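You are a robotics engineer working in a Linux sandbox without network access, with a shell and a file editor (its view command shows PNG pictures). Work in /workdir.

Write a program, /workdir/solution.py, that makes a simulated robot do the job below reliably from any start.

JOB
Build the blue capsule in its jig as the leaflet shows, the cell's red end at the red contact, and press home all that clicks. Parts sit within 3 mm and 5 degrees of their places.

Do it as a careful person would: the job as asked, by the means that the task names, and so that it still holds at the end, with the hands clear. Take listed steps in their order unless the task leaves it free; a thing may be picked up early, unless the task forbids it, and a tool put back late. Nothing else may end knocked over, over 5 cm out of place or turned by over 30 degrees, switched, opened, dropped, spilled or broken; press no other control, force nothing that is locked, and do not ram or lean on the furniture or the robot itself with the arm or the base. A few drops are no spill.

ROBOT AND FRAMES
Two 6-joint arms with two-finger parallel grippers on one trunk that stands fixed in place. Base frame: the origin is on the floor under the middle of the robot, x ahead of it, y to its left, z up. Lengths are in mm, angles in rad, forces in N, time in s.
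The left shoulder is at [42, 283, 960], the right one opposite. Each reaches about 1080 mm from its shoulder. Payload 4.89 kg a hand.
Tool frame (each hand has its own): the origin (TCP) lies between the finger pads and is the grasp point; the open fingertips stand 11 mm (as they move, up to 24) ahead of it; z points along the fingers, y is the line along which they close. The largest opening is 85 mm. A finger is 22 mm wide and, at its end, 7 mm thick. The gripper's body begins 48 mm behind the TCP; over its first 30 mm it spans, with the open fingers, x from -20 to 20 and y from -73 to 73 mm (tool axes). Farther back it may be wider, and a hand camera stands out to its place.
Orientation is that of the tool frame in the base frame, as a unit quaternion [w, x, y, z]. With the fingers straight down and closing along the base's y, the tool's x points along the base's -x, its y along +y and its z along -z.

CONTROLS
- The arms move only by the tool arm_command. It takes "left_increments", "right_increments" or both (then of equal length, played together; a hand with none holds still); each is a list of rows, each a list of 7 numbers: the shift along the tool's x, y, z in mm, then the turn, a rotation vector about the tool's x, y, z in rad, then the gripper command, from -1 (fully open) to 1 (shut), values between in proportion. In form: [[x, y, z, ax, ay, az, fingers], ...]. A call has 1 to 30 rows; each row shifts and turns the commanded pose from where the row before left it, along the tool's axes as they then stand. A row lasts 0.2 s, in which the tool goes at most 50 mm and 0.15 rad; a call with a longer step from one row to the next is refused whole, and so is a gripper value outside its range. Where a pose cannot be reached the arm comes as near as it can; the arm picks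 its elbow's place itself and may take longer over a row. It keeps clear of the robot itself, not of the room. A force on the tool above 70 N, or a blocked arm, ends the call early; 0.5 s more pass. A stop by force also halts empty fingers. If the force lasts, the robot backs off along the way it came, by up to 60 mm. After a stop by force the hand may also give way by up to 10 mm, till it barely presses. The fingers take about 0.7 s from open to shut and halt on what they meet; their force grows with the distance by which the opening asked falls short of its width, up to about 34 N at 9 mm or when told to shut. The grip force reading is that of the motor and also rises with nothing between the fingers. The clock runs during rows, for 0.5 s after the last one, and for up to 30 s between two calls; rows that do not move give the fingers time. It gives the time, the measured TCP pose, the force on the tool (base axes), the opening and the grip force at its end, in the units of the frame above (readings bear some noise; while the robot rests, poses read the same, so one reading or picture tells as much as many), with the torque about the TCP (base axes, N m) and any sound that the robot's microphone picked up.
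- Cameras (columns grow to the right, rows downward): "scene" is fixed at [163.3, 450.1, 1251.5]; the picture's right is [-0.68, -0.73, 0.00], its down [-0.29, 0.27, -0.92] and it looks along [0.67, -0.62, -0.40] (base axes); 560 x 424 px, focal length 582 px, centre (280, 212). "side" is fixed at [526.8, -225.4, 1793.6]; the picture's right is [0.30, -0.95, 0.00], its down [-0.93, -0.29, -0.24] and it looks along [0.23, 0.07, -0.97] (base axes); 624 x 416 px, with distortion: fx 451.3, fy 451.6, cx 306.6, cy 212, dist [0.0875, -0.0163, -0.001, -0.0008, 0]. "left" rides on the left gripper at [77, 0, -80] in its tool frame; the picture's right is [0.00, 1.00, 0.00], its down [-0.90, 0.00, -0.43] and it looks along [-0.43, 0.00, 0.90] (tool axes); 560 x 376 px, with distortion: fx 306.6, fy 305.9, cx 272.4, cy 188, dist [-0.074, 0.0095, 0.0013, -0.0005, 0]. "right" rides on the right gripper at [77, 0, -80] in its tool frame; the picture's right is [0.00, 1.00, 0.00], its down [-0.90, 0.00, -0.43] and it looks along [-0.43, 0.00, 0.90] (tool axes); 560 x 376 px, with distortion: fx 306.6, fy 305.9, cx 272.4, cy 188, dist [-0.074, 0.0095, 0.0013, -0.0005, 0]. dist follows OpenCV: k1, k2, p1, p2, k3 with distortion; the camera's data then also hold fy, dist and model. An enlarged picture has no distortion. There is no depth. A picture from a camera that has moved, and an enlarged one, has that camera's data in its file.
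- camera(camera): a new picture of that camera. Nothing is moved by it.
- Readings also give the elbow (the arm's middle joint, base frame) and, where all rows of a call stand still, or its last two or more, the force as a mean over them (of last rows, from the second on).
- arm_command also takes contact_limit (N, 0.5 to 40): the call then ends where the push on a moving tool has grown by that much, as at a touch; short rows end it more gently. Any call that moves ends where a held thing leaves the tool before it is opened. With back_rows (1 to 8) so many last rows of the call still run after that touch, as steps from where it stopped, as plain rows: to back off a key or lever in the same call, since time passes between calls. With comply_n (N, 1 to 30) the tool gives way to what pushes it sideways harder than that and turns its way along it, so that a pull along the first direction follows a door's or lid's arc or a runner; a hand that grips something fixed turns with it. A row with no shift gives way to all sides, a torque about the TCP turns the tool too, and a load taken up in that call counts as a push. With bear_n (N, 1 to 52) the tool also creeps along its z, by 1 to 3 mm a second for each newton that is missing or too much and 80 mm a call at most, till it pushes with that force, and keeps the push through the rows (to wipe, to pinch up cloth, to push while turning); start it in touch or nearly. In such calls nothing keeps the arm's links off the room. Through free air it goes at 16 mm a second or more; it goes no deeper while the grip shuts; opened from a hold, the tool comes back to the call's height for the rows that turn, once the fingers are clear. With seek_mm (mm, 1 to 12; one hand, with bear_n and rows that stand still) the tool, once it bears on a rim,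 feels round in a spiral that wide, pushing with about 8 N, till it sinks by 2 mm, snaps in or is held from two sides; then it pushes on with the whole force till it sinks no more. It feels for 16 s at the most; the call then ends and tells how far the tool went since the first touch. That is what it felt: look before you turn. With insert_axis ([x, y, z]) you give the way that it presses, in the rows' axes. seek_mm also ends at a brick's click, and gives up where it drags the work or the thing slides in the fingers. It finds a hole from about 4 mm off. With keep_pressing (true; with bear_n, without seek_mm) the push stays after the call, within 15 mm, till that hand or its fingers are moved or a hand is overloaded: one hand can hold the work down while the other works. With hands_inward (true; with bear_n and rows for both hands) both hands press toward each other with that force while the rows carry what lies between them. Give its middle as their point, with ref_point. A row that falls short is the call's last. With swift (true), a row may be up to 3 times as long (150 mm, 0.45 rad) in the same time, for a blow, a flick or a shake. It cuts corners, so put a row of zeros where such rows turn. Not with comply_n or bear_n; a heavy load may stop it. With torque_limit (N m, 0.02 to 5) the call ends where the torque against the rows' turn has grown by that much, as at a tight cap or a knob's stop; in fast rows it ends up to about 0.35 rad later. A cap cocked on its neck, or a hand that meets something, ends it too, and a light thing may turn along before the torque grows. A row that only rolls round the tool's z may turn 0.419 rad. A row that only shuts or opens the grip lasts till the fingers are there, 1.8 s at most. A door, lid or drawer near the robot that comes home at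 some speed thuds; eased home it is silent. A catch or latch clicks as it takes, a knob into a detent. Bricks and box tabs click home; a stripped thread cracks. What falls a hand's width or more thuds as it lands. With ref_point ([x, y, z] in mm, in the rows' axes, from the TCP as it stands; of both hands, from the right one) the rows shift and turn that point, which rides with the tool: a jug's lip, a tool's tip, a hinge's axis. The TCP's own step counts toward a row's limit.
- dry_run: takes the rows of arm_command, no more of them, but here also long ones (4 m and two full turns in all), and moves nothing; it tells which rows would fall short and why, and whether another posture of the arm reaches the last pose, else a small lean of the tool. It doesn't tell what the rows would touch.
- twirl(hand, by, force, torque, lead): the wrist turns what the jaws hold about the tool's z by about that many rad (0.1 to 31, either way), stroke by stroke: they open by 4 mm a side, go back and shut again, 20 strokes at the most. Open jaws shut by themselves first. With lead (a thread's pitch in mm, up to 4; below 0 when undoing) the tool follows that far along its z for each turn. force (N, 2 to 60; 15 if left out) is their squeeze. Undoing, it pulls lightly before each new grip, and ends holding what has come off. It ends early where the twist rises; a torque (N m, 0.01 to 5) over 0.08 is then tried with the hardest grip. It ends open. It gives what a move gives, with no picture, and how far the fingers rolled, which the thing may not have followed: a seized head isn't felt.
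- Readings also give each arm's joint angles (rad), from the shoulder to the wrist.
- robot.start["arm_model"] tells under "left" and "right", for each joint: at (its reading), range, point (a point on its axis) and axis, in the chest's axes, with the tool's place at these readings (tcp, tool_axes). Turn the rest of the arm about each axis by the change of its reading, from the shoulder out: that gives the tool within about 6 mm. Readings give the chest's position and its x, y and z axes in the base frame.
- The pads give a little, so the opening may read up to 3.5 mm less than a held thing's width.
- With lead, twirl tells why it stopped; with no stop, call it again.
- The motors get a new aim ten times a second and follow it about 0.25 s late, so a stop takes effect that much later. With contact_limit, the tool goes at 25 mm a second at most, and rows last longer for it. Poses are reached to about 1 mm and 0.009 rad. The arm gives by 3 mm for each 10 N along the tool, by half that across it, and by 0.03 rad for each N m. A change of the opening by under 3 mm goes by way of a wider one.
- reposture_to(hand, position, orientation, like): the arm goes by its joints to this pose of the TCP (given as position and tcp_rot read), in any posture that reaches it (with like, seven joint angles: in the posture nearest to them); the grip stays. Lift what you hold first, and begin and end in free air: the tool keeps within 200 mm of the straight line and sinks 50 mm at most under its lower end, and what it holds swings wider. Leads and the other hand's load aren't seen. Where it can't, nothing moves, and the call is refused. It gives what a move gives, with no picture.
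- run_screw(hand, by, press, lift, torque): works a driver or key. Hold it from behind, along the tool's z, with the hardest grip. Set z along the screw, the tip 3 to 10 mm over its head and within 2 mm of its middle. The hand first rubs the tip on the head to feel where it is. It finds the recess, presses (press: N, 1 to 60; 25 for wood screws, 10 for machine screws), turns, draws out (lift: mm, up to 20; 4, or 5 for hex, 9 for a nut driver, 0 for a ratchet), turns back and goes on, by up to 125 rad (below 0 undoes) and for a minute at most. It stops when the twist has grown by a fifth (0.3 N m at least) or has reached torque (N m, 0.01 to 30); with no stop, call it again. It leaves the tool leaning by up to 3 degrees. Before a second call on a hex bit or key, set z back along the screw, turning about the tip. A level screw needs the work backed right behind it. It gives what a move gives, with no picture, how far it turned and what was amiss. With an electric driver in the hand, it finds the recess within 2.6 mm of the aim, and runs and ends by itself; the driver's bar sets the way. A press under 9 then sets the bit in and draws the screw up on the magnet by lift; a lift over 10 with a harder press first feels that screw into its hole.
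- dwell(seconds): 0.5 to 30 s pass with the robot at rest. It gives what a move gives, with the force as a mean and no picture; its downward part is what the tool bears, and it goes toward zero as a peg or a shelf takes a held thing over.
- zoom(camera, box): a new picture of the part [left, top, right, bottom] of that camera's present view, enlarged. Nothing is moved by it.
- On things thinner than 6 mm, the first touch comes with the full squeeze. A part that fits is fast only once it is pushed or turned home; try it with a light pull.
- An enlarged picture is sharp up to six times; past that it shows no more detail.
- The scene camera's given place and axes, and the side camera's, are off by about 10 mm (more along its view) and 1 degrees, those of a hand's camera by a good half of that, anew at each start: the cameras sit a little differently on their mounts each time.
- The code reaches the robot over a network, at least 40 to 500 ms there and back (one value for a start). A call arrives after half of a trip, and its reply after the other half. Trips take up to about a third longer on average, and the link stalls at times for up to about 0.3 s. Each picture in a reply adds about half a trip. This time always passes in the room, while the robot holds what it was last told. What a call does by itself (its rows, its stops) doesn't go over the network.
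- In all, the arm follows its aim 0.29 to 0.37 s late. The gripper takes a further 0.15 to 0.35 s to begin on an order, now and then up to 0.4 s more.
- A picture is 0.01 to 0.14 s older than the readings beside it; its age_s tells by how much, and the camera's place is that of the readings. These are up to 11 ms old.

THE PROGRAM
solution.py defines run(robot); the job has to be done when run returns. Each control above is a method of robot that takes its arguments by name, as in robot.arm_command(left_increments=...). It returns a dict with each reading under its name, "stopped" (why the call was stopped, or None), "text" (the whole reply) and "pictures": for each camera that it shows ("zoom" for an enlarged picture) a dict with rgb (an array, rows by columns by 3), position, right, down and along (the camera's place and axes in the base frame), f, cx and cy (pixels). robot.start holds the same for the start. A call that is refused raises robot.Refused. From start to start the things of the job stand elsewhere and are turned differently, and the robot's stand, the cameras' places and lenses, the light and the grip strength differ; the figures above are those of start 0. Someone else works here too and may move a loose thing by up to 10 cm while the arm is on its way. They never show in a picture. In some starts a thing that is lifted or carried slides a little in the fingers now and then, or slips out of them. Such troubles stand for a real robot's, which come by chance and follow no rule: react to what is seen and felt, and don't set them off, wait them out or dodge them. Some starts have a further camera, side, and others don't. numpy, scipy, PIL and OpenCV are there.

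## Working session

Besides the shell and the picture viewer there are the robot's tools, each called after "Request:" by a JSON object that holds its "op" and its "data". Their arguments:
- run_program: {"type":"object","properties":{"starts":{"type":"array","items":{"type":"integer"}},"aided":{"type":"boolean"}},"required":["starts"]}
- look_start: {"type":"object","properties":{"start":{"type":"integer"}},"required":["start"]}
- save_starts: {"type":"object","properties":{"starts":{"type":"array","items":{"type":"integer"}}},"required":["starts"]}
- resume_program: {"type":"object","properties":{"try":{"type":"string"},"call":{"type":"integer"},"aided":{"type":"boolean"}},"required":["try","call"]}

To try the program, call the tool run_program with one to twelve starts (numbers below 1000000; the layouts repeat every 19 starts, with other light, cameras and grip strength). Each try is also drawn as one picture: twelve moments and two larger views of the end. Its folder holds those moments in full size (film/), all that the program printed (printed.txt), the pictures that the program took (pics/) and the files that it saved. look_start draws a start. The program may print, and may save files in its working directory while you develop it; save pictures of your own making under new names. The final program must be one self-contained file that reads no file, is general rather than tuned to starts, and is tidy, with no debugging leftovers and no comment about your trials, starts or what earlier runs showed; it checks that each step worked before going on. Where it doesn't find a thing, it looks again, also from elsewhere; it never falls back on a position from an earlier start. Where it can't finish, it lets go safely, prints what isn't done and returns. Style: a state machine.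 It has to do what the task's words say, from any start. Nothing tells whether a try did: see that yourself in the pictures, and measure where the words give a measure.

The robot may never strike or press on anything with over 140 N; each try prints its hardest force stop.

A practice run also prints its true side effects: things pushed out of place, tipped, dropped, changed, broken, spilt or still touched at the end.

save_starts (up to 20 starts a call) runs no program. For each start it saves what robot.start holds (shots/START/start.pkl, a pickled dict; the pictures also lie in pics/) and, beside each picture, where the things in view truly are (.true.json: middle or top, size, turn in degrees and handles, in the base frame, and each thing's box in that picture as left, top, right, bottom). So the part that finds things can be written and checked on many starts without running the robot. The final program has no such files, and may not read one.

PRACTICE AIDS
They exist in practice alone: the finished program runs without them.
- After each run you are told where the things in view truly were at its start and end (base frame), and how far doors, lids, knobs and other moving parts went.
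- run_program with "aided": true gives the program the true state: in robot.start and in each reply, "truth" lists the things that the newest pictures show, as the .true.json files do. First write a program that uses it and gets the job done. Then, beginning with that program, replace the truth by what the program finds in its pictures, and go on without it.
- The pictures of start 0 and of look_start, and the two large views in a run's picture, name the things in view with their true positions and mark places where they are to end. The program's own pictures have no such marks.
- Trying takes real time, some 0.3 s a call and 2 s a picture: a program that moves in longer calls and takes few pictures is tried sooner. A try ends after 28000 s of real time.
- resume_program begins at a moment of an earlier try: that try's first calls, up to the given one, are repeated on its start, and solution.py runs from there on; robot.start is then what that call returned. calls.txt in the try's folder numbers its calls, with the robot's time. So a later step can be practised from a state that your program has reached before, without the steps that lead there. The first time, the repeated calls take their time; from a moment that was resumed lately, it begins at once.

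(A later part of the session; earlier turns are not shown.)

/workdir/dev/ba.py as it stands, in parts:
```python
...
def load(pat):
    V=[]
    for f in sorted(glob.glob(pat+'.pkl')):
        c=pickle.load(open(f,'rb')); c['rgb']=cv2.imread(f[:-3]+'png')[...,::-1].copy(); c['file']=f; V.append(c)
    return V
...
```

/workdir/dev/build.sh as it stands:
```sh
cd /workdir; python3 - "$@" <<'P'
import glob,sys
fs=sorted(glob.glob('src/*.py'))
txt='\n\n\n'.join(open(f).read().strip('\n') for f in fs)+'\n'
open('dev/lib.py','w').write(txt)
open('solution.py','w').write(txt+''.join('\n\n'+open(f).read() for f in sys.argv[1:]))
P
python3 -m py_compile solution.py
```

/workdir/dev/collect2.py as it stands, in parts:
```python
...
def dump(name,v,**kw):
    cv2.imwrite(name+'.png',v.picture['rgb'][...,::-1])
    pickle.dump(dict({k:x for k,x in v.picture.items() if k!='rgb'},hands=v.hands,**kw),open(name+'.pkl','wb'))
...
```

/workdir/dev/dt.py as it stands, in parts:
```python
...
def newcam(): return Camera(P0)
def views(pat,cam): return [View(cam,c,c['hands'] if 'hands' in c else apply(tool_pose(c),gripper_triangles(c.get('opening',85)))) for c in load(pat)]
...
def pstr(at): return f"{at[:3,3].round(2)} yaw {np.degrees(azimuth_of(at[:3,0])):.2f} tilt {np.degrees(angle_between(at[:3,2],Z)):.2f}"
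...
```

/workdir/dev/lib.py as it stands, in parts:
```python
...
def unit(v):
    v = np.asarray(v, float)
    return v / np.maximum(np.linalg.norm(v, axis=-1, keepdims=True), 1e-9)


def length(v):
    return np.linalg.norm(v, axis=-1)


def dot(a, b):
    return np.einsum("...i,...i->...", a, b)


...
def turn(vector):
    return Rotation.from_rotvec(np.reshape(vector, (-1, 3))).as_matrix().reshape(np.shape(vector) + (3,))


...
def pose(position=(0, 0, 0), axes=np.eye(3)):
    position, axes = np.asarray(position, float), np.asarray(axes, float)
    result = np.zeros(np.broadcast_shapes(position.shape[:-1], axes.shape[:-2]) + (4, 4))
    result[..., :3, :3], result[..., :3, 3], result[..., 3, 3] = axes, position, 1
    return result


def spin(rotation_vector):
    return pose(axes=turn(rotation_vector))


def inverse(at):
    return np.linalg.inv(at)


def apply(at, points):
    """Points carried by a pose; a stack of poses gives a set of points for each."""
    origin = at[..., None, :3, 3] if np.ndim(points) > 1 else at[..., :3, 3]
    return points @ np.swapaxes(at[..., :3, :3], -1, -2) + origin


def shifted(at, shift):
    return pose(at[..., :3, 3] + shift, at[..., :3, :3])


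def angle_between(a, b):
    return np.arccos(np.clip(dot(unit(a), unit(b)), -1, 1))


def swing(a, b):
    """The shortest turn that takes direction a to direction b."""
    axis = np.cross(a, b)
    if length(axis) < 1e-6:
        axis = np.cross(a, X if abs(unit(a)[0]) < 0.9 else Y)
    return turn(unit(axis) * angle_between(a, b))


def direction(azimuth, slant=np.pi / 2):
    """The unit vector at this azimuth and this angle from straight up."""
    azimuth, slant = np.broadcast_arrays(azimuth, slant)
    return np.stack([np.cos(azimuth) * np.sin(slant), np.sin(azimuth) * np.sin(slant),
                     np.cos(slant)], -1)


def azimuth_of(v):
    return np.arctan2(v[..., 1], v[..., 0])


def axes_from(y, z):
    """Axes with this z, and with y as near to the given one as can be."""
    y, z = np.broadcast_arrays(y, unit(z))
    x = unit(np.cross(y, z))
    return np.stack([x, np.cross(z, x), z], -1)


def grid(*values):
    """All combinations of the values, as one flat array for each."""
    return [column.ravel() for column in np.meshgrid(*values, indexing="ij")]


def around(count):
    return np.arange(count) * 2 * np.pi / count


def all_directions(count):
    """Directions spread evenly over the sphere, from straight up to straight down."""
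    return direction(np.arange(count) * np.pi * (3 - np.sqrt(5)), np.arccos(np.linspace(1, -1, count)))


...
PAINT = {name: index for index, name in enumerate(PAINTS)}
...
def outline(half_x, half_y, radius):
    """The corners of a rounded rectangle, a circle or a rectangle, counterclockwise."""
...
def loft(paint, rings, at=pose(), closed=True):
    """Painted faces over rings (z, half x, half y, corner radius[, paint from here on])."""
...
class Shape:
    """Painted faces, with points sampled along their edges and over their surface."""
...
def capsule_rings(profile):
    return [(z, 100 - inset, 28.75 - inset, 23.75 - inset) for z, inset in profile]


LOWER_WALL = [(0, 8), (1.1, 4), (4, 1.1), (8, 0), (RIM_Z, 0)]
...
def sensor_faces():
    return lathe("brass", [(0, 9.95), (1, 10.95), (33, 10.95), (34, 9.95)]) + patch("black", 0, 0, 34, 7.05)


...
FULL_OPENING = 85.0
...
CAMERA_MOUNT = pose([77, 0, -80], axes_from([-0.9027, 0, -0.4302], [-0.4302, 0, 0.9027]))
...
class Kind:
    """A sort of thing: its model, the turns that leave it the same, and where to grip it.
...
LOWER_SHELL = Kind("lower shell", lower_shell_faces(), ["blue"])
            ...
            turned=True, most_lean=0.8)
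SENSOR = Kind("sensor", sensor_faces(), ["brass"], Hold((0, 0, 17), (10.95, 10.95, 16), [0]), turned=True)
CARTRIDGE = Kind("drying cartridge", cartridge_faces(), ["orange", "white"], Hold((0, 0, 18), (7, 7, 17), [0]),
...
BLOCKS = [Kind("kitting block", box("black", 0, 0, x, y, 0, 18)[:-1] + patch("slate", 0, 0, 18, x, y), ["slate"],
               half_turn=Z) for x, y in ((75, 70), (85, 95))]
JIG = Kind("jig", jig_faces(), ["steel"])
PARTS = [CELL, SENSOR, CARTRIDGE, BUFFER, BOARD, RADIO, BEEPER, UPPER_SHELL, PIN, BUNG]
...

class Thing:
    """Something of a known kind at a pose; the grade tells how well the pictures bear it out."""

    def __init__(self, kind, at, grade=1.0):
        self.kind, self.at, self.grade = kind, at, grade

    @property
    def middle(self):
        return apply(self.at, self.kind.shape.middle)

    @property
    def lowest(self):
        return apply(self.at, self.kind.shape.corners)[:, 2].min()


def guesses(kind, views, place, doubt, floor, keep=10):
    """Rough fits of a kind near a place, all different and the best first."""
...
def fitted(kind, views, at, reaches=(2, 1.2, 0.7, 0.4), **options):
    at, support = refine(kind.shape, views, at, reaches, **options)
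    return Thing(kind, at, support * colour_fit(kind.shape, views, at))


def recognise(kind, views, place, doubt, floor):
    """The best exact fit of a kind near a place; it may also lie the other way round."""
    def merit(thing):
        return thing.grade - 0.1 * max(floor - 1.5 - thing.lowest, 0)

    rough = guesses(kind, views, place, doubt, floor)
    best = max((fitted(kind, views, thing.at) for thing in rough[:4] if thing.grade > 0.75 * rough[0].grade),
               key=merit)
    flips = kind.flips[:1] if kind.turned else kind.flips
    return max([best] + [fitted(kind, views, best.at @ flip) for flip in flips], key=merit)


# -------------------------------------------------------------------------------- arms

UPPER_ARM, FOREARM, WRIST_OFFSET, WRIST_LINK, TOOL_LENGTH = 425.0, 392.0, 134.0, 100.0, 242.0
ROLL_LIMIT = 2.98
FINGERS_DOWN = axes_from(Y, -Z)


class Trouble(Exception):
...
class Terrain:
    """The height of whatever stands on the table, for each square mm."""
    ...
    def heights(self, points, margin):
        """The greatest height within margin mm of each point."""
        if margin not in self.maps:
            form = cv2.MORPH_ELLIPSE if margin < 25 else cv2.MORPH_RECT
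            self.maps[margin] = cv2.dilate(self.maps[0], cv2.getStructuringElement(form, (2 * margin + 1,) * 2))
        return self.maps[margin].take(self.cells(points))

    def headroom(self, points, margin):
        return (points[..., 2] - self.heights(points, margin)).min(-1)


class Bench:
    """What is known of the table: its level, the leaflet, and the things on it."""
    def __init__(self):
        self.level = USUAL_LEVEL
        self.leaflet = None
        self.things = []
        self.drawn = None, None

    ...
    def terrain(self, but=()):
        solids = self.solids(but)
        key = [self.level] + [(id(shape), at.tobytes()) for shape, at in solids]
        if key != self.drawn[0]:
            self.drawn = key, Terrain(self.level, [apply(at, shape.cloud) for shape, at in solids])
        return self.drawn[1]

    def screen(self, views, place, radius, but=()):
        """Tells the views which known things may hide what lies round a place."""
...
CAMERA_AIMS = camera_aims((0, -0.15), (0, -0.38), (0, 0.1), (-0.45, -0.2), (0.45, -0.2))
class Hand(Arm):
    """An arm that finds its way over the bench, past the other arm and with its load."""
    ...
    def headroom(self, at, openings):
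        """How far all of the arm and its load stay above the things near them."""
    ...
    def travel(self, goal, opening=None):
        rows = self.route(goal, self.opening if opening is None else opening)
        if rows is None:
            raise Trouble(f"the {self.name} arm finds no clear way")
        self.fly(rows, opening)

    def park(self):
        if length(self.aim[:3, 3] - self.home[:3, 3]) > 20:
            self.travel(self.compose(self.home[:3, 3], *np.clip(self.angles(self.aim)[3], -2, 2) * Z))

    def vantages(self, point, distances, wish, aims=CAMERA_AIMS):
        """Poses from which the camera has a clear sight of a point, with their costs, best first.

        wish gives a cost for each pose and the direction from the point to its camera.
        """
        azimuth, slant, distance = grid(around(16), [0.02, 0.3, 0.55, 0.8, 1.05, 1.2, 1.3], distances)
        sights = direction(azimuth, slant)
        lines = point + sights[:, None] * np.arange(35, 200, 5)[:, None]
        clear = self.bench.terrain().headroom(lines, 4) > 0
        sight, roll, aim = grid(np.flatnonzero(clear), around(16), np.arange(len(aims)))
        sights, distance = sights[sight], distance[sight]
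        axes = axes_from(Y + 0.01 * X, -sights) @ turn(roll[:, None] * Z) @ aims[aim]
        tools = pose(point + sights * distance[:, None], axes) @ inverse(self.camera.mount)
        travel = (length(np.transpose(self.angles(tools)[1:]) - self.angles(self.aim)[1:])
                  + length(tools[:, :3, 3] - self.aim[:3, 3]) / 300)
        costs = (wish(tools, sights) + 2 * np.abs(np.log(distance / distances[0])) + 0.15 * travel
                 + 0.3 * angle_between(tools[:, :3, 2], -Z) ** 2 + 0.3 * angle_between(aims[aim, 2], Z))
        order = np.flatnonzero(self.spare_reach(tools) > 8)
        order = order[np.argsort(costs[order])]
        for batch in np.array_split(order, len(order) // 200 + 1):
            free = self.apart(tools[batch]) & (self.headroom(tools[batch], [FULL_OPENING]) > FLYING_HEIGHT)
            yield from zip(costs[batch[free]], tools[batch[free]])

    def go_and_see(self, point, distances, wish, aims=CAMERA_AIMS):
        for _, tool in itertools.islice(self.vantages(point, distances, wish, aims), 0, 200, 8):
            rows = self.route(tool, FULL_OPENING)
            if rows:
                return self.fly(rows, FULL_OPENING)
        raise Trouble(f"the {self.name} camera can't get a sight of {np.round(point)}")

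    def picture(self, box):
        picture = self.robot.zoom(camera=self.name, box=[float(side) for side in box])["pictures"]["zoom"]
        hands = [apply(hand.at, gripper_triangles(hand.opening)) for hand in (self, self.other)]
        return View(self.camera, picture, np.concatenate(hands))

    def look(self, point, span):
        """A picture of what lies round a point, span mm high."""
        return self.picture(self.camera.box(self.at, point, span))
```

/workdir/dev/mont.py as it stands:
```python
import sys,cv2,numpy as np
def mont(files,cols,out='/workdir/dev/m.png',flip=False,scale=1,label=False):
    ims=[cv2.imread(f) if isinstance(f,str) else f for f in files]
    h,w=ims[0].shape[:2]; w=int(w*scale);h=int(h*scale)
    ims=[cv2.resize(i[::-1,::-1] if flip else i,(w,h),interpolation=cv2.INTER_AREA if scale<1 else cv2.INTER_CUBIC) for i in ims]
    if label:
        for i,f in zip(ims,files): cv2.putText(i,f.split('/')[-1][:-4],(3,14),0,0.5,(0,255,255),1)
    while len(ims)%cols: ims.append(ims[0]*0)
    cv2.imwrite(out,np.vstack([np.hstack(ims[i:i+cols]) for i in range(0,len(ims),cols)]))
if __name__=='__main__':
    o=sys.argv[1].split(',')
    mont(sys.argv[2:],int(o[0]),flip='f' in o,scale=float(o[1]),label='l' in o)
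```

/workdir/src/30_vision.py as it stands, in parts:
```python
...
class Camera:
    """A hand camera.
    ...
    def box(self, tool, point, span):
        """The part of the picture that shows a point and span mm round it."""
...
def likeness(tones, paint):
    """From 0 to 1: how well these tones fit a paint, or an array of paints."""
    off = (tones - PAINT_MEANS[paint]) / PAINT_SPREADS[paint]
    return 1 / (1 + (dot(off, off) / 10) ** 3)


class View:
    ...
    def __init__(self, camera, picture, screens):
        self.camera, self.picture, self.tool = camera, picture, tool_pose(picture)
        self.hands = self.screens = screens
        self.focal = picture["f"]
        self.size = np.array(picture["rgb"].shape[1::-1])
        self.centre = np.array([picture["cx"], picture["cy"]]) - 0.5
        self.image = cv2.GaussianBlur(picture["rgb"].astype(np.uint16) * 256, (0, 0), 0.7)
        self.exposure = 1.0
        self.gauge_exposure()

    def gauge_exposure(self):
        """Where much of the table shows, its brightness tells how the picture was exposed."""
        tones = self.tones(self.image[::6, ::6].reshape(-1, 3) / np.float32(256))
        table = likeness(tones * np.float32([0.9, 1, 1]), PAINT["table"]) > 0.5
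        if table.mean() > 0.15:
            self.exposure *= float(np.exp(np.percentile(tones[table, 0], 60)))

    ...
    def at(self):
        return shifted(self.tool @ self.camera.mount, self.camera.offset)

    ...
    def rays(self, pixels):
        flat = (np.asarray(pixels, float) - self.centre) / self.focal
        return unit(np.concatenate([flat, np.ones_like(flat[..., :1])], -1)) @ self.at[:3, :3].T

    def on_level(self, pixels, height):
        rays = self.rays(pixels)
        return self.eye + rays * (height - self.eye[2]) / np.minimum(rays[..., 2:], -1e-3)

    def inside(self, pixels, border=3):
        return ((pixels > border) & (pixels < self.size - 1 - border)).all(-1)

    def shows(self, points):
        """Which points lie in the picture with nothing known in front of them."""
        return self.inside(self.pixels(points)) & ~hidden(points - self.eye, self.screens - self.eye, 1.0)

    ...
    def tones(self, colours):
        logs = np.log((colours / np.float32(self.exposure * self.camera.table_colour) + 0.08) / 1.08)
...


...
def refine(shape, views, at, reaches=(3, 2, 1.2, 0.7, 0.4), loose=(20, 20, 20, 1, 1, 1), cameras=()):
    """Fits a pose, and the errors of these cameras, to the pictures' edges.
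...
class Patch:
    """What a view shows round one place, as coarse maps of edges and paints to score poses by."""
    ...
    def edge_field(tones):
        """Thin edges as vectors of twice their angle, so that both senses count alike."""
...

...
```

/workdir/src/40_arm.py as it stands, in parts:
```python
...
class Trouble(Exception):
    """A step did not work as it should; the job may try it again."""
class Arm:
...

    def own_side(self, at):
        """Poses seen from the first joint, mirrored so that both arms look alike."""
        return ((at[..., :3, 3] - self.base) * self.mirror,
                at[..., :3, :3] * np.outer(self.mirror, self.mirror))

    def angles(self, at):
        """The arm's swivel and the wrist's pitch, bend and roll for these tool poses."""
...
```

View /workdir/dev/m.png

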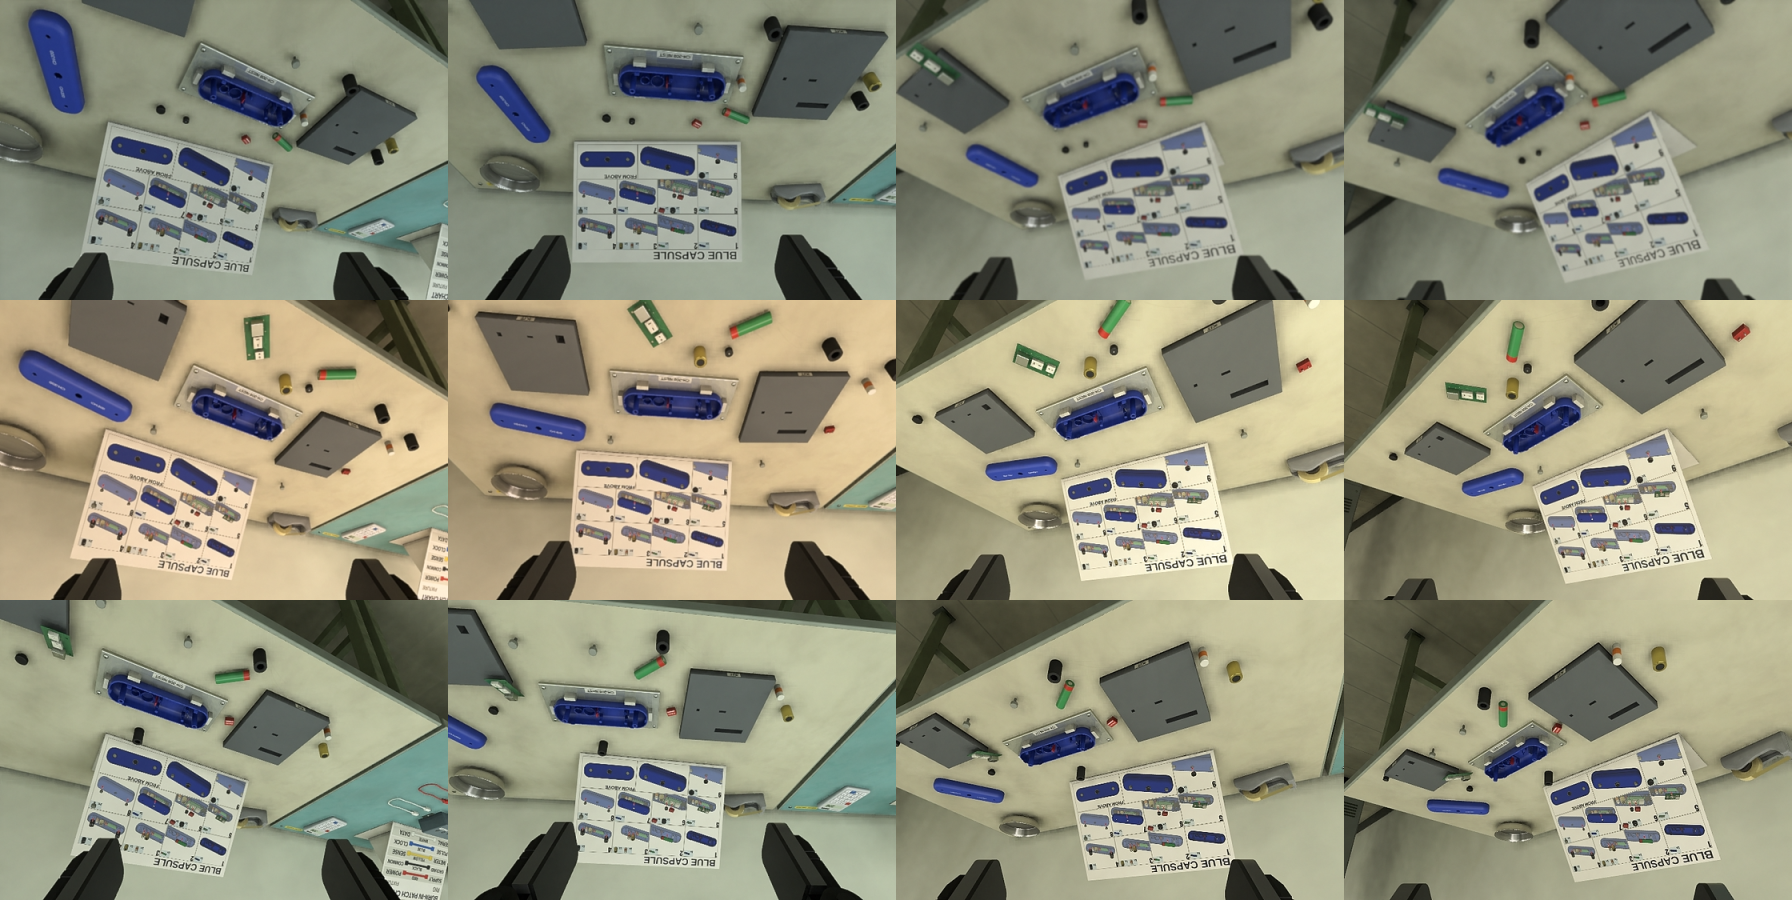

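```bash
cd /workdir && cat > src/55_scout.py <<'E'
# ---------------------------------------------------------------------- finding things

WORK_AREA = np.array([[560.0, -760.0], [1160.0, 470.0]])  # what the two arms reach of a table ahead


def within(points, area):
    return ((points[..., :2] > area[0]) & (points[..., :2] < area[1])).all(-1)


def crossing(eye_a, rays_a, eye_b, rays_b):
    """Where pairs of rays come nearest to each other, and how near."""
    normals = np.cross(rays_a, rays_b)
    reach = dot(np.cross(eye_b - eye_a, rays_b), normals) / np.maximum(dot(normals, normals), 1e-9)
    gap = dot(unit(normals), eye_b - eye_a)
    return eye_a + rays_a * reach[..., None] + unit(normals) * gap[..., None] / 2, np.abs(gap)


def table_colour(views, level):
    colours = []
    for view in views:
        pixels = np.stack(grid(*(np.arange(0, size, 5) for size in view.size)), -1)
        colours.append(view.colours(pixels[None, within(view.on_level(pixels, level), WORK_AREA)])[0])
    colours = np.concatenate(colours)
    return np.median(colours[colours[:, 1] > np.percentile(colours[:, 1], 40)], 0)


def stereo_points(first, second):
    """The places of the small marks that both views show."""
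    sift = cv2.SIFT_create(contrastThreshold=0.02)
    (marks_a, codes_a), (marks_b, codes_b) = (
        sift.detectAndCompute(cv2.cvtColor(view.picture["rgb"], cv2.COLOR_RGB2GRAY), None)
        for view in (first, second))
    pairs = np.array([(marks_a[best.queryIdx].pt, marks_b[best.trainIdx].pt)
                      for best, rival in cv2.BFMatcher().knnMatch(codes_a, codes_b, 2)
                      if best.distance < 0.8 * rival.distance]).reshape(-1, 2, 2)
    points, gaps = crossing(first.eye, first.rays(pairs[:, 0]), second.eye, second.rays(pairs[:, 1]))
    return points[gaps < 12]


def leaflet_shape(points, level):
    """The leaflet is the one tall thing near the work: a leaning sheet on a stand."""
    points = points[(points[:, 2] > level + 30) & within(points, WORK_AREA + [[0, 0], [250, 0]])]
    if len(points) < 20:
        raise Trouble("the leaflet is not in sight")
    a, b, c = points[np.random.default_rng(0).integers(len(points), size=(3, 500))]
    normals = unit(np.cross(b - a, c - a))
    flat = (np.abs(dot(points - a[:, None], normals[:, None])) < 8) & (length(normals[:, :2]) > 0.7)[:, None]
    points = points[flat[flat.sum(1).argmax()]]
    points = points[cKDTree(points).query(points, 3)[0][:, -1] < 60]
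    if len(points) < 20:
        raise Trouble("the leaflet is not in sight")
    normal = np.linalg.svd(points - points.mean(0))[2][-1]
    sheet = pose(points.mean(0), axes_from(Z, normal * -np.sign(normal[0])))
    across, up, _ = apply(inverse(sheet), points).T
    foot = (level - sheet[2, 3]) / sheet[2, 1]
    left, right, top = across.min() - 25, across.max() + 25, up.max() + 25
    faces = box("white", (left + right) / 2, (foot + top) / 2, (right - left) / 2, (top - foot) / 2, -1, 0)
    return Shape([(apply(sheet, corners), paint) for corners, paint in faces[-1:]])


def blobs(view, mask, smallest, largest, level):
    """The middle pixels of the patches of a mask whose area, in square mm, is in this range."""
    _, _, stats, middles = cv2.connectedComponentsWithStats(mask.astype(np.uint8))
    depths = apply(inverse(view.at), view.on_level(middles, level))[:, 2]
    areas = stats[:, cv2.CC_STAT_AREA] * (depths / view.focal) ** 2
    middles = middles[1:][((areas > smallest) & (areas < largest))[1:]]
    return middles[view.shows(view.on_level(middles, level))]


def painted(view, paint):
    return likeness(view.tones(view.image / np.float32(256)), PAINT[paint]) > 0.5
E
cat > dev/t4.py <<'E'
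from dt import *
for d in sorted(glob.glob('runs/010_*')):
    b=Bench(); VV=[]
    for h in 'lr':
        c=newcam(); V=views(f'{d}/ov{h}?',c); c.table_colour=table_colour(V,750)
        for v in V: v.exposure=1; v.gauge_exposure()
        P=stereo_points(*V); L=leaflet_shape(P,750); print(d,h,c.table_colour,[round(v.exposure,2) for v in V],len(P),L.corners.round().tolist()); VV+=V
    b.leaflet=L; b.screen(VV,np.array([850,-100,750.]),1000)
    t=time.time()
    for px in blobs(V[1],painted(V[1],'blue'),4000,30000,775):
        p=V[1].on_level(px,775); g=guesses(LOWER_SHELL,V,p,25,700)
        f=[fitted(LOWER_SHELL,V,x,(8,5,3,2,1)) for x in (g[0].at,g[0].at@LOWER_SHELL.flips[2])]
        print('  ',p,'%.2f'%g[0].grade,[(pstr(x.at),round(x.grade,2)) for x in f],'%.1f'%(time.time()-t))
E
bash dev/build.sh; export OMP_NUM_THREADS=1; python3 dev/t4.py
```

```text
runs/010_start1 l [150.77  151.742 126.734] [1.02, 0.99] 392 [[977.0, 131.0, 750.0], [1011.0, -341.0, 750.0], [1141.0, 143.0, 1032.0], [1174.0, -329.0, 1032.0]]
runs/010_start1 r [144.176 149.484 126.963] [1.02, 1.0] 228 [[988.0, 104.0, 750.0], [1024.0, -359.0, 750.0], [1147.0, 116.0, 1019.0], [1182.0, -347.0, 1019.0]]
   [ 796.266 -100.536  775.   ] 0.40 [('[808.96 -98.7  746.77] yaw -90.40 tilt 1.18', 0.51), ('[808.47 -99.24 747.82] yaw 89.51 tilt 1.14', 0.46)] 0.5
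   [ 872.633 -413.425  775.   ] 0.33 [('[ 912.61 -426.34  734.45] yaw 12.28 tilt 1.34', 0.38), ('[ 912.41 -426.09  734.69] yaw -167.78 tilt 1.07', 0.4)] 0.7
runs/010_start12 l [170.809 188.479 166.803] [0.99, 1.06] 359 [[998.0, 125.0, 750.0], [1087.0, -351.0, 750.0], [1153.0, 154.0, 1023.0], [1242.0, -322.0, 1023.0]]
runs/010_start12 r [164.555 173.738 150.742] [0.98, 1.07] 150 [[998.0, 110.0, 750.0], [1088.0, -332.0, 750.0], [1147.0, 140.0, 1016.0], [1237.0, -302.0, 1016.0]]
   [ 848.288 -140.739  775.   ] 0.40 [('[ 860.58 -139.83  745.79] yaw -90.46 tilt 1.67', 0.56), ('[ 860.12 -140.06  746.45] yaw 89.62 tilt 1.60', 0.49)] 0.2
   [ 946.601 -402.606  775.   ] 0.34 [('[ 992.84 -419.42  730.89] yaw -0.18 tilt 1.07', 0.37), ('[ 992.77 -419.36  730.99] yaw 179.89 tilt 0.86', 0.37)] 0.4
runs/010_start16 l [186.422 182.453 146.938] [0.99, 1.0] 170 [[1093.0, -357.0, 750.0], [1111.0, 105.0, 750.0], [1253.0, -363.0, 1019.0], [1271.0, 98.0, 1019.0]]
runs/010_start16 r [178.926 182.18  151.141] [0.99, 1.02] 188 [[1083.0, -348.0, 750.0], [1116.0, 108.0, 750.0], [1230.0, -358.0, 1003.0], [1263.0, 98.0, 1003.0]]
   [ 888.626 -241.651  775.   ] 0.39 [('[ 907.02 -244.22  740.71] yaw -89.96 tilt 3.00', 0.63), ('[ 906.74 -243.89  741.41] yaw 90.41 tilt 2.61', 0.55)] 0.2
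   [ 982.464 -562.991  775.   ] 0.11 [('[ 996.74 -558.97  767.82] yaw 155.07 tilt 9.41', 0.12), ('[ 998.9  -558.77  764.6 ] yaw -22.31 tilt 10.45', 0.08)] 0.4
runs/010_start5 l [160.504 159.516 131.285] [1.0, 1.0] 347 [[1085.0, -292.0, 750.0], [1091.0, 170.0, 750.0], [1245.0, -294.0, 1024.0], [1250.0, 168.0, 1024.0]]
runs/010_start5 r [175.6   179.633 150.51 ] [0.98, 1.03] 144 [[1097.0, -306.0, 750.0], [1110.0, 155.0, 750.0], [1237.0, -311.0, 1000.0], [1251.0, 151.0, 1000.0]]
   [ 880.402 -196.458  775.   ] 0.39 [('[ 905.4  -199.27  734.48] yaw -90.32 tilt 1.47', 0.6), ('[ 904.43 -199.63  735.9 ] yaw 89.44 tilt 1.17', 0.53)] 0.2
   [1010.317 -404.227  775.   ] 0.44 [('[1058.16 -417.58  726.75] yaw -125.99 tilt 7.91', 0.5), ('[1060.5  -417.53  725.65] yaw 53.28 tilt 8.67', 0.51)] 0.4
   [1107.118  -51.196  775.   ] 0.32 [('[1117.84  -66.8   745.5 ] yaw -122.93 tilt 11.59', 0.29), ('[1119.2  -65.6  745. ] yaw 58.41 tilt 10.73', 0.28)] 0.5
   [1097.581 -203.188  775.   ] 0.30 [('[1126.06 -220.82  750.31] yaw -113.33 tilt 19.48', 0.17), ('[1126.97 -227.08  749.4 ] yaw 61.27 tilt 22.86', 0.15)] 0.7
runs/010_start8 l [204.367 194.887 153.613] [0.99, 1.05] 210 [[1045.0, -349.0, 750.0], [1067.0, 99.0, 750.0], [1199.0, -357.0, 1022.0], [1221.0, 91.0, 1022.0]]
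runs/010_start8 r [212.562 187.203 144.328] [1.02, 1.0] 269 [[1057.0, -366.0, 750.0], [1073.0, 114.0, 750.0], [1218.0, -371.0, 1027.0], [1234.0, 109.0, 1027.0]]
   [847.566 -94.368 775.   ] 0.42 [('[856.55 -92.71 748.8 ] yaw -89.77 tilt 1.24', 0.63), ('[856.71 -92.72 748.96] yaw 90.21 tilt 1.03', 0.55)] 0.2
   [ 924.765 -381.287  775.   ] 0.42 [('[ 954.2  -391.47  733.21] yaw -105.35 tilt 1.85', 0.43), ('[ 954.58 -390.89  732.95] yaw 73.89 tilt 2.34', 0.45)] 0.3
```

```bash
cd /workdir && cat > dev/t5.py <<'E'
from dt import *
C=pickle.load(open('dev/cal.pkl','rb')); rng=np.random.default_rng(0)
HULL=Shape(loft("blue",capsule_rings(LOWER_WALL)),2)
for d in C:
  for h in C[d][0]:
    for k in range(3):
        c=newcam(); c.table_colour=C[d][0][h].table_colour; V=views(f'runs/{d}/cal{h}?',c)
        if not V: break
        c.error=C[d][0][h].error@pose(rng.normal(size=3)*[5,5,10],turn(rng.normal(size=3)*.01))
        at=C[d][1][h]@pose(rng.normal(size=3)*[5,5,10],turn(rng.normal(size=3)*.02)); t=time.time()
        at,s0=refine(HULL,V,at,(20,14,10,7,5,3),cameras=[c]); e0=length(at[:3,3]-C[d][1][h][:3,3])
        at,s=refine(LOWER_SHELL.shape,V,at,(3,2,1,.7,.5,.3),cameras=[c])
        print(d,h,'%.2f %.1f -> %.2f %.2f  t%.1f'%(s0,e0,s,length(at[:3,3]-C[d][1][h][:3,3]),time.time()-t),end=' | ')
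    print()
E
python3 dev/t5.py
```

```text
008_start0 r 0.77 1.8 -> 0.75 0.05  t0.8 | 008_start0 r 0.77 1.8 -> 0.75 0.06  t0.7 | 008_start0 r 0.77 1.8 -> 0.75 0.06  t0.8 | 

008_start8 r 0.75 1.5 -> 0.76 0.05  t0.8 | 008_start8 r 0.76 1.6 -> 0.76 0.05  t0.7 | 008_start8 r 0.76 1.6 -> 0.76 0.05  t0.8 | 
008_start8 l 0.79 1.3 -> 0.77 0.05  t0.8 | 008_start8 l 0.79 1.3 -> 0.77 0.05  t0.7 | 008_start8 l 0.79 1.3 -> 0.77 0.05  t0.7 | 
008_start11 r 0.75 1.9 -> 0.77 0.07  t0.7 | 008_start11 r 0.75 1.9 -> 0.77 0.07  t0.7 | 008_start11 r 0.75 1.9 -> 0.77 0.08  t0.7 | 
008_start11 l 0.77 0.8 -> 0.78 0.03  t0.8 | 008_start11 l 0.77 0.8 -> 0.78 0.03  t0.8 | 008_start11 l 0.76 0.7 -> 0.78 0.03  t0.8 | 
008_start15 r 0.78 1.8 -> 0.77 0.05  t1.0 | 008_start15 r 0.78 1.8 -> 0.77 0.05  t0.9 | 008_start15 r 0.78 1.8 -> 0.77 0.05  t1.0 | 
008_start15 l 0.71 2.5 -> 0.74 3.22  t0.8 | 008_start15 l 0.71 2.5 -> 0.73 3.22  t0.9 | 008_start15 l 0.70 2.3 -> 0.65 2.82  t0.8 | 
008_start17 r 0.75 1.5 -> 0.75 0.06  t0.8 | 008_start17 r 0.75 1.5 -> 0.76 0.06  t0.8 | 008_start17 r 0.34 18.2 -> 0.32 19.12  t0.8 | 

009_start18 r 0.81 1.5 -> 0.79 0.08  t1.0 | 009_start18 r 0.81 1.5 -> 0.79 0.08  t0.9 | 009_start18 r 0.81 1.5 -> 0.79 0.08  t1.0 | 
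009_start18 l 0.78 1.4 -> 0.78 0.06  t0.8 | 009_start18 l 0.78 1.4 -> 0.78 0.06  t0.8 | 009_start18 l 0.78 1.3 -> 0.78 0.06  t0.8 | 
```

```bash
cd /workdir && python3 - <<'E'
s=open('src/55_scout.py').read()
s=s[:s.index('def blobs(')]
s+='''def blobs(view, paint, smallest, largest, level):
    """The middle pixels of the patches of a paint whose area, in square mm, is in this range."""
    mask = likeness(view.tones(view.image[::2, ::2] / np.float32(256)), PAINT[paint]) > 0.5
    _, _, stats, middles = cv2.connectedComponentsWithStats(mask.astype(np.uint8))
    middles, areas = 2 * middles[1:], 4.0 * stats[1:, cv2.CC_STAT_AREA]
    areas *= (apply(inverse(view.at), view.on_level(middles, level))[:, 2] / view.focal) ** 2
    middles = middles[(areas > smallest) & (areas < largest)]
    return middles[view.shows(view.on_level(middles, level))]


class Panorama(View):
    """Enlarged pictures from one place, joined into one that looks straight down on an area."""

    PER_MM = 1.8

    def __init__(self, hand, area, level):
        eye = apply(hand.at @ hand.camera.mount, np.zeros(3))
        x, y = (np.arange(low, high, 1 / self.PER_MM, np.float32) for low, high in area.T)
        ground = np.stack(np.broadcast_arrays(x, y[::-1, None], np.float32(level)), -1)
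        whole = hand.picture([0, 0, *hand.camera.size])
        hand.bench.screen([whole], eye, np.inf, but=hand.bench.things)
        coarse = ground[::8, ::8]
        self.mask = whole.shows(coarse.reshape(-1, 3)).reshape(coarse.shape[:2])
        image, wanted = whole.colours(whole.pixels(ground)) / whole.exposure, self.mask.copy()
        for _ in range(8):
            if wanted.mean() < 0.015:
                break
            need = ndimage.uniform_filter(wanted * 1.0, (40, 58), mode="constant")
            need = ndimage.gaussian_filter(need, 5, mode="constant") * wanted
            view = hand.look(coarse.reshape(-1, 3)[need.argmax()], 215)
            pixels = view.pixels(ground)
            new = view.inside(pixels)
            image[new] = view.colours(pixels)[new] / view.exposure
            wanted &= ~new[::8, ::8]
        picture = {"rgb": np.clip(image, 0, 255).astype(np.uint8), "position": eye, "down": -Y, "along": -Z,
                   "f": self.PER_MM * (eye[2] - level), "cx": self.PER_MM * (eye[0] - x[0]) + 0.5,
                   "cy": self.PER_MM * (y[-1] - eye[1]) + 0.5}
        camera = Camera(picture)
        camera.table_colour = hand.camera.table_colour
        super().__init__(camera, picture, whole.hands)

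    def inside(self, pixels):
        columns, rows = np.clip(pixels / 8 + 0.5, 0, np.array(self.mask.shape[::-1]) - 1).astype(int).T
        return super().inside(pixels) & self.mask[rows, columns]

    def rings(self, least=0.3):
        """The middle pixels of whatever has a small round outline."""
        field = Patch.edge_field(self.tones(self.image / np.float32(256)))
        y, x = np.mgrid[-27:28, -27:28]
        found = []
        for radius in (7.2, 10.8):
            ring = np.exp(-0.5 * (np.hypot(x, y) / self.PER_MM - radius) ** 2) / (2 * np.pi * radius * self.PER_MM)
            score = sum(cv2.filter2D(field[..., i], -1, ring * wave(2 * np.arctan2(y, x)))
                        for i, wave in enumerate((np.cos, np.sin)))
            found.append(np.argwhere((score > least) & (score == cv2.dilate(score, np.ones((31, 31))))))
        return np.concatenate(found)[:, ::-1]

    def leads(self, kinds, level):
        """Pixels at which something of these kinds may lie, each with the kinds that fit its colour."""
        sizes = [kind.shape.radius ** 2 for kind in kinds]
        pixels = [blobs(self, paint, 0.25 * min(sizes), 4 * max(sizes), level)
                  for paint in sorted({kind.paints[0] for kind in kinds})]
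        if min(sizes) < 25 ** 2:
            pixels.append(self.rings())
        disc = np.stack(grid(*[np.linspace(-0.5, 0.5, 9)] * 2), -1) * np.sqrt(min(sizes)) * self.PER_MM
        for pixel in np.concatenate(pixels):
            tones = self.tones(self.colours((pixel + disc)[None]))
            yield pixel, [kind for kind in kinds
                          if sum(likeness(tones, PAINT[paint]).mean() for paint in kind.paints) > 0.25]


def views_of(views, place, radius, most=3):
    """Those of the views that show most of what lies round a place."""
    probes = place + all_directions(24)[:13] * radius * [0.8, 0.8, 0.3]
    shares = np.array([view.shows(probes).mean() for view in views])
    return [views[i] for i in np.argsort(-shares)[:most] if shares[i] > max(0.3, 0.7 * shares.max())]


def overlap(a, b):
    """Whether two things claim the same room."""
    small, large = sorted((a, b), key=lambda thing: thing.kind.shape.radius)
    corners = large.kind.shape.corners
    inner = apply(inverse(large.at), small.middle)
    return bool(((inner > corners.min(0)) & (inner < corners.max(0))).all()) or length(a.middle - b.middle) < 11


def sightings(bench, views, kinds):
    """The things of these kinds in some panoramas, the surest first."""
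    terrain, tried, found = bench.terrain(), [], []
    for view in bench.screen(views, np.zeros(3), np.inf):
        for pixel, likely in view.leads(kinds, bench.level):
            ray = view.on_level(pixel, bench.level + np.arange(60, 9, -2)[:, None])
            place = ray[np.r_[ray[:-1, 2] < terrain.heights(ray[:-1], 1) + 10, True].argmax()]
            for kind in likely:
                doubt = 8 + 0.2 * kind.shape.radius
                if any(thing.grade > SURE_GRADE and length(thing.middle - place) < 0.6 * thing.kind.shape.radius
                       for thing in found):
                    break
                if any(other is kind and length(place - old) < 0.7 * doubt for other, old in tried):
                    continue
                tried.append((kind, place))
                chosen = views_of(views, place, kind.shape.radius)
                if chosen:
                    found.append(recognise(kind, chosen, place, doubt, bench.level))
    things = []
    for thing in sorted(found, key=lambda thing: -thing.grade):
        if thing.grade > LEAST_GRADE and not any(overlap(thing, other) for other in things):
            things.append(thing)
    return things
'''
open('src/55_scout.py','w').write(s)

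s=open('src/35_recognise.py').read()
s=s.replace('''
class Thing:''','''
LEAST_GRADE, SURE_GRADE = 0.4, 0.7


class Thing:''',1)
a=s.index('def recognise')
s=s[:a]+'''def recognise(kind, views, place, doubt, floor):
    """The best exact fit of a kind near a place; it may also lie the other way round."""
    def fit(at):
        thing = fitted(kind, views, at, (6, 4, 2, 1.2, 0.7, 0.4)[2 * (kind.shape.radius < 60):])
        thing.grade -= 0.1 * max(floor - 2.5 - thing.lowest, 0)
        return thing

    rough = guesses(kind, views, place, doubt, floor)
    if rough[0].grade < 0.3:
        return rough[0]
    best = best_of(fit(thing.at) for thing in rough[:3] if thing.grade > 0.8 * rough[0].grade)
    if best.grade < LEAST_GRADE or kind in BLOCKS:
        return best
    return best_of([best] + [fit(best.at @ flip) for flip in kind.flips[:1 if kind.turned else 3]])


def best_of(things):
    return max(things, key=lambda thing: thing.grade)
'''
open('src/35_recognise.py','w').write(s)
s=open('src/28_kinds.py').read()
s=s.replace('''sensor_faces(), ["brass"]''','''sensor_faces(), ["brass", "brass"]''') if 0 else s
open('src/28_kinds.py','w').write(s)
E
cat > src/70_job.py <<'E'
# ----------------------------------------------------------------------------- the job

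class Job:
    """The state machine. Each state is a method that gives the state to go on with."""

    def __init__(self, robot):
        self.bench = Bench()
        self.hands = self.right, self.left = [Hand(robot, name, self.bench) for name in ("right", "left")]
        self.right.other, self.left.other = self.left, self.right
        self.overviews = {}
        self.shell = None
        self.scans = 0

    def look_round(self):
        """Finds the table's colour, the leaflet and, roughly, the lower shell in its jig."""
        bench = self.bench
        middle = np.r_[WORK_AREA.mean(0), bench.level] + 55
        for hand in self.hands:
            hand.park()
        for hand in self.hands[::-1]:
            hand.other.park()
            views = self.overviews[hand] = []
            for eye in np.array([[470, -330, 1200], [470, -130, 1200]]) * hand.mirror:
                camera = pose(eye, axes_from(Z, middle - eye) @ CAMERA_AIMS[0])
                hand.travel(camera @ inverse(CAMERA_MOUNT), FULL_OPENING)
                views.append(hand.look(middle, 620))
            hand.camera.table_colour = table_colour(views, bench.level)
            for view in views:
                view.gauge_exposure()
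        self.place_leaflet()
        bench.screen(views, middle, np.inf)
        shells = [recognise(LOWER_SHELL, views, view.on_level(pixel, bench.level + 25), 30, -np.inf)
                  for view in views for pixel in blobs(view, "blue", 4000, 30000, bench.level)]
        for shell in shells:
            shell.grade = min(shell.grade, fitted(JIG, views, shell.at).grade + 0.25)
        if not shells or best_of(shells).grade < 0.35:
            raise Trouble("the jig is not in sight")
        self.shell = best_of(shells)
        return self.calibrate

    def place_leaflet(self):
        points = np.concatenate([stereo_points(*views) for views in self.overviews.values()])
        self.bench.leaflet = leaflet_shape(points, self.bench.level)

    def calibrate(self):
        """Fits each camera's seat on its hand, and the shell's pose, to views from all round."""
        bench, shell = self.bench, self.shell
        for hand in self.hands:
            bench.things = [shell, Thing(JIG, shell.at)]
            bench.unseen = 65.0
            hand.other.park()
            views = []
            for roll, distance in ((0, 210), (1.2, 300), (2.4, 220), (2.4, 400), (0, 280), (-1.2, 220),
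                                   (-2.4, 300), (-2.4, 200), (0, 380)):
                hand.go_and_see(shell.middle, [distance, distance + 90], lambda tools, sights: (
                    np.abs(hand.angles(tools)[3] - roll) + sameness(sights, views, shell.middle)))
                views.append(hand.look(shell.middle, 190))
            cameras = [hand.camera]
            at, _ = refine(SHELL_HULL, views, shell.at, (28, 22, 17, 13, 10, 7, 5, 3), cameras=cameras)
            at = best_of(fitted(LOWER_SHELL, views, at @ half_turn, (3, 2, 1, 0.7), cameras=cameras)
                         for half_turn in spin(around(2)[:, None] * Z)).at
            at, support = refine(LOWER_SHELL.shape, views, at, (2, 1, 0.7, 0.5, 0.3, 0.3), cameras=cameras)
            if support < 0.55:
                hand.camera.error = pose()
                raise Trouble(f"the {hand.name} camera could not be calibrated")
            if hand is self.right:
                shell.at = pose(at[:3, 3], swing(at[:3, 2], Z) @ at[:3, :3])
                bench.level = at[2, 3] + JIG.shape.corners[:, 2].min()
            hand.shift_readings(shell.middle - apply(at, LOWER_SHELL.shape.middle))
        self.place_leaflet()
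        return self.survey

    def panoramas(self, area, count):
        """Views from above of overlapping strips of an area; from other places each time."""
        views, half_width = [], min(215, np.ptp(area[:, 1]) / 2)
        for number, y in enumerate(np.linspace(area[1, 1] - half_width, area[0, 1] + half_width, count)):
            strip = np.c_[area[:, 0], [y - half_width, y + half_width]]
            middle = np.r_[strip.mean(0), self.bench.level + 10]
            hand = self.nearest_hand(middle)
            hand.other.park()
            wanted = direction(2.4 * self.scans, 0.4 * (self.scans > 0))
            hand.go_and_see(middle, [470, 410], lambda tools, sights: (
                2 * angle_between(sights, wanted) - np.abs(tools[:, 0, 1])
                + 3 * sameness(sights, views, middle, 0.4)), CAMERA_AIMS[:1])
            views.append(Panorama(hand, strip, self.bench.level))
        self.scans += 1
        return views

    def nearest_hand(self, place):
        return min(self.hands, key=lambda hand: length(place - hand.base))

    def survey(self):
        views = self.panoramas(WORK_AREA, 5)
        return views
E
cat >> src/55_scout.py <<'E'


def sameness(sights, views, point, enough=0.8):
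    """A cost for looking at a point from nearly where it has been seen from already."""
    return 2 * np.max([np.zeros(len(sights))]
                      + [enough - angle_between(sights, view.eye - point) for view in views], 0)
E
python3 - <<'E'
import re
def sub(f,a,b):
    s=open(f).read(); assert a in s,(f,a); open(f,'w').write(s.replace(a,b,1))
sub('/workdir/src/28_kinds.py','JIG = Kind(','SHELL_HULL = Shape(loft("blue", capsule_rings(LOWER_WALL)), 2)\nJIG = Kind(')
sub('/workdir/src/45_bench.py','''        self.leaflet = None
''','''        self.unseen = 0.0  # how tall the things may be that have not been looked for yet
        self.leaflet = None
''')
sub('/workdir/src/45_bench.py','key = [self.level]','key = [self.level + self.unseen]')
sub('/workdir/src/45_bench.py','Terrain(self.level,','Terrain(key[0],')
sub('/workdir/src/50_hand.py','''        clear = self.bench.terrain().headroom(lines, 4) > 0
''','''        room = self.bench.terrain().headroom(lines, 4)
        clear = (room >= min(0, room.max() - 12)) | (self.bench.unseen > 0) & (slant < 0.9)
''')
sub('/workdir/src/40_arm.py','''    def own_side(''','''    def shift_readings(self, shift):
        self.camera.offset = self.camera.offset + shift
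        self.at, self.aim = shifted(self.at, shift), shifted(self.aim, shift)

    def own_side(''')
sub('/workdir/src/30_vision.py','''        self.exposure = 1.0
        self.gauge_exposure()
''','''        self.gauge_exposure()
''')
sub('/workdir/src/30_vision.py','''was exposed."""
''','''was exposed."""
        self.exposure = 1.0
''')
sub('/workdir/src/30_vision.py','self.exposure *= float','self.exposure = float')
sub('/workdir/src/30_vision.py','''    def inside(self, pixels, border=3):
        return ((pixels > border) & (pixels < self.size - 1 - border)).all(-1)''','''    def inside(self, pixels):
        return ((pixels > 3) & (pixels < self.size - 4)).all(-1)''')
E
cat > dev/sub.py <<'E'
def sub(f,a,b,n=1):
    f='/workdir/'+f; s=open(f).read(); assert a in s,(f,a); open(f,'w').write(s.replace(a,b,n))
def between(f,a,b,new):
    f='/workdir/'+f; s=open(f).read(); i=s.index(a); j=s.index(b,i+1) if b else len(s); open(f,'w').write(s[:i]+new+s[j:])
E
cat > dev/harness.py <<'E'
# ---- dev harness
import pickle,time,io,sys,resource,traceback
np.set_printoptions(suppress=True,precision=2,linewidth=200)
_G=globals(); _calls=[0]; _log=None
def log(*a):
    global _log
    if _log is None: _log=open('log.txt','w')
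    _log.write(f'[{_calls[0]}] '+' '.join(f'{x:.2f}' if isinstance(x,(float,np.floating)) else str(x) for x in a)+'\n'); _log.flush()
def pstr(at): return f"{at[:3,3].round(1)} yaw {np.degrees(azimuth_of(at[:3,0])):.1f} tilt {np.degrees(angle_between(at[:3,2],Z)):.1f}"
def _named():
    d={k:v for k,v in _G.items() if isinstance(v,(Kind,type)) and not k.startswith('_')}
    d.update(B0=BLOCKS[0],B1=BLOCKS[1]); return d
class _P(pickle.Pickler):
    def persistent_id(s,o):
        if isinstance(o,_Robot): return 'robot'
        if isinstance(o,Terrain): return 'none'
        if isinstance(o,(Kind,type)):
            for k,v in _named().items():
                if v is o: return k
def save(name,o):
    with open(name,'wb') as f: _P(f).dump(o)
def restore(name,robot=None):
    class U(pickle.Unpickler):
        def persistent_load(s,k): return robot if k=='robot' else None if k=='none' else _named()[k]
    o=U(open(name,'rb')).load(); j=o[0] if isinstance(o,tuple) else o
    if hasattr(j,'bench'): j.bench.drawn=None,None
    return o
class _Robot:
    def __init__(s,r): s.r=r; s.start=r.start; s.Refused=r.Refused
    def __getattr__(s,k):
        def f(**kw):
            _calls[0]+=1; out=getattr(s.r,k)(**kw)
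            if k!='zoom':
                extra=[l for l in out['text'].split('\n') if not l.startswith(('left_','right_','clock','chest'))]
                if out.get('stopped') or any(e.strip() for e in extra): log('   reply',k,{a:b for a,b in kw.items() if 'incr' not in a},' / '.join(extra)[:400])
            return out
        return f
E
cat > dev/collect3.py <<'E'
def run(robot):
    j=Job(_Robot(robot)); j.look_round(); log(pstr(j.shell.at),j.shell.grade,time.process_time()); j.calibrate(); log(pstr(j.shell.at),[(h.camera.error[:3,3],h.camera.offset) for h in j.hands],time.process_time())
    V=j.survey(); log(time.process_time(),resource.getrusage(0).ru_maxrss); j.overviews={}; save('survey.pkl',(j,V))
E
bash dev/build.sh dev/harness.py dev/collect3.py; sed -i 's/^open(.dev\/lib.py.,.w.).write(txt)/open("dev\/lib.py","w").write(txt+open("dev\/harness.py").read())/' dev/build.sh; bash dev/build.sh dev/harness.py dev/collect3.py; df -h /workdir | tail -1
```

```text
/dev/vda        252G  1.9G   80G   3% /
```

Request:
{"op": "run_program", "data": {"starts": [1]}}

```text
start 1: the program ran to its end; ended at 154 s after 91 calls; force stops 0; side effects: none; picture: runs/011_start1/film.png
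truly, at the start (base frame, mm): rubber buffer middle [820.0, 296.0, 758.0], turned -39.0 degrees; rubber buffer middle [694.0, 57.0, 758.0], turned -89.0 degrees; brass sensor middle [775.0, 289.0, 757.0], turned -112.0 degrees; drying cartridge middle [800.0, 38.0, 758.0], turned -95.0 degrees; logger board middle [624.0, -292.0, 765.0], turned -172.0 degrees; green cell middle [892.0, 56.0, 749.0], turned -111.0 degrees; radio module middle [922.0, -28.0, 748.0], turned -120.0 degrees; beeper module middle [928.0, -176.0, 748.0], turned -76.0 degrees; upper shell middle [914.0, -421.0, 753.0], turned -167.0 degrees; push pin middle [706.0, -63.0, 751.0], turned 147.0 degrees; push pin middle [716.0, -460.0, 751.0], turned -176.0 degrees; rubber bung middle [925.0, -233.0, 747.0], turned 73.0 degrees; kitting block middle [691.0, -332.0, 749.0], turned -82.0 degrees; kitting block middle [787.0, 172.0, 749.0], turned -89.0 degrees; lower shell middle [808.0, -95.0, 771.0], turned -90.0 degrees
truly, at the end (base frame, mm): rubber buffer middle [820.0, 296.0, 758.0], turned -39.0 degrees; rubber buffer middle [694.0, 57.0, 758.0], turned -89.0 degrees; brass sensor middle [775.0, 289.0, 757.0], turned -112.0 degrees; drying cartridge middle [800.0, 38.0, 758.0], turned -95.0 degrees; logger board middle [624.0, -292.0, 765.0], turned -172.0 degrees; green cell middle [892.0, 56.0, 749.0], turned -111.0 degrees; radio module middle [922.0, -28.0, 748.0], turned -120.0 degrees; beeper module middle [928.0, -176.0, 748.0], turned -76.0 degrees; upper shell middle [914.0, -421.0, 753.0], turned -167.0 degrees; push pin middle [706.0, -63.0, 751.0], turned 147.0 degrees; push pin middle [716.0, -460.0, 751.0], turned -176.0 degrees; rubber bung middle [925.0, -233.0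, 747.0], turned 73.0 degrees
```

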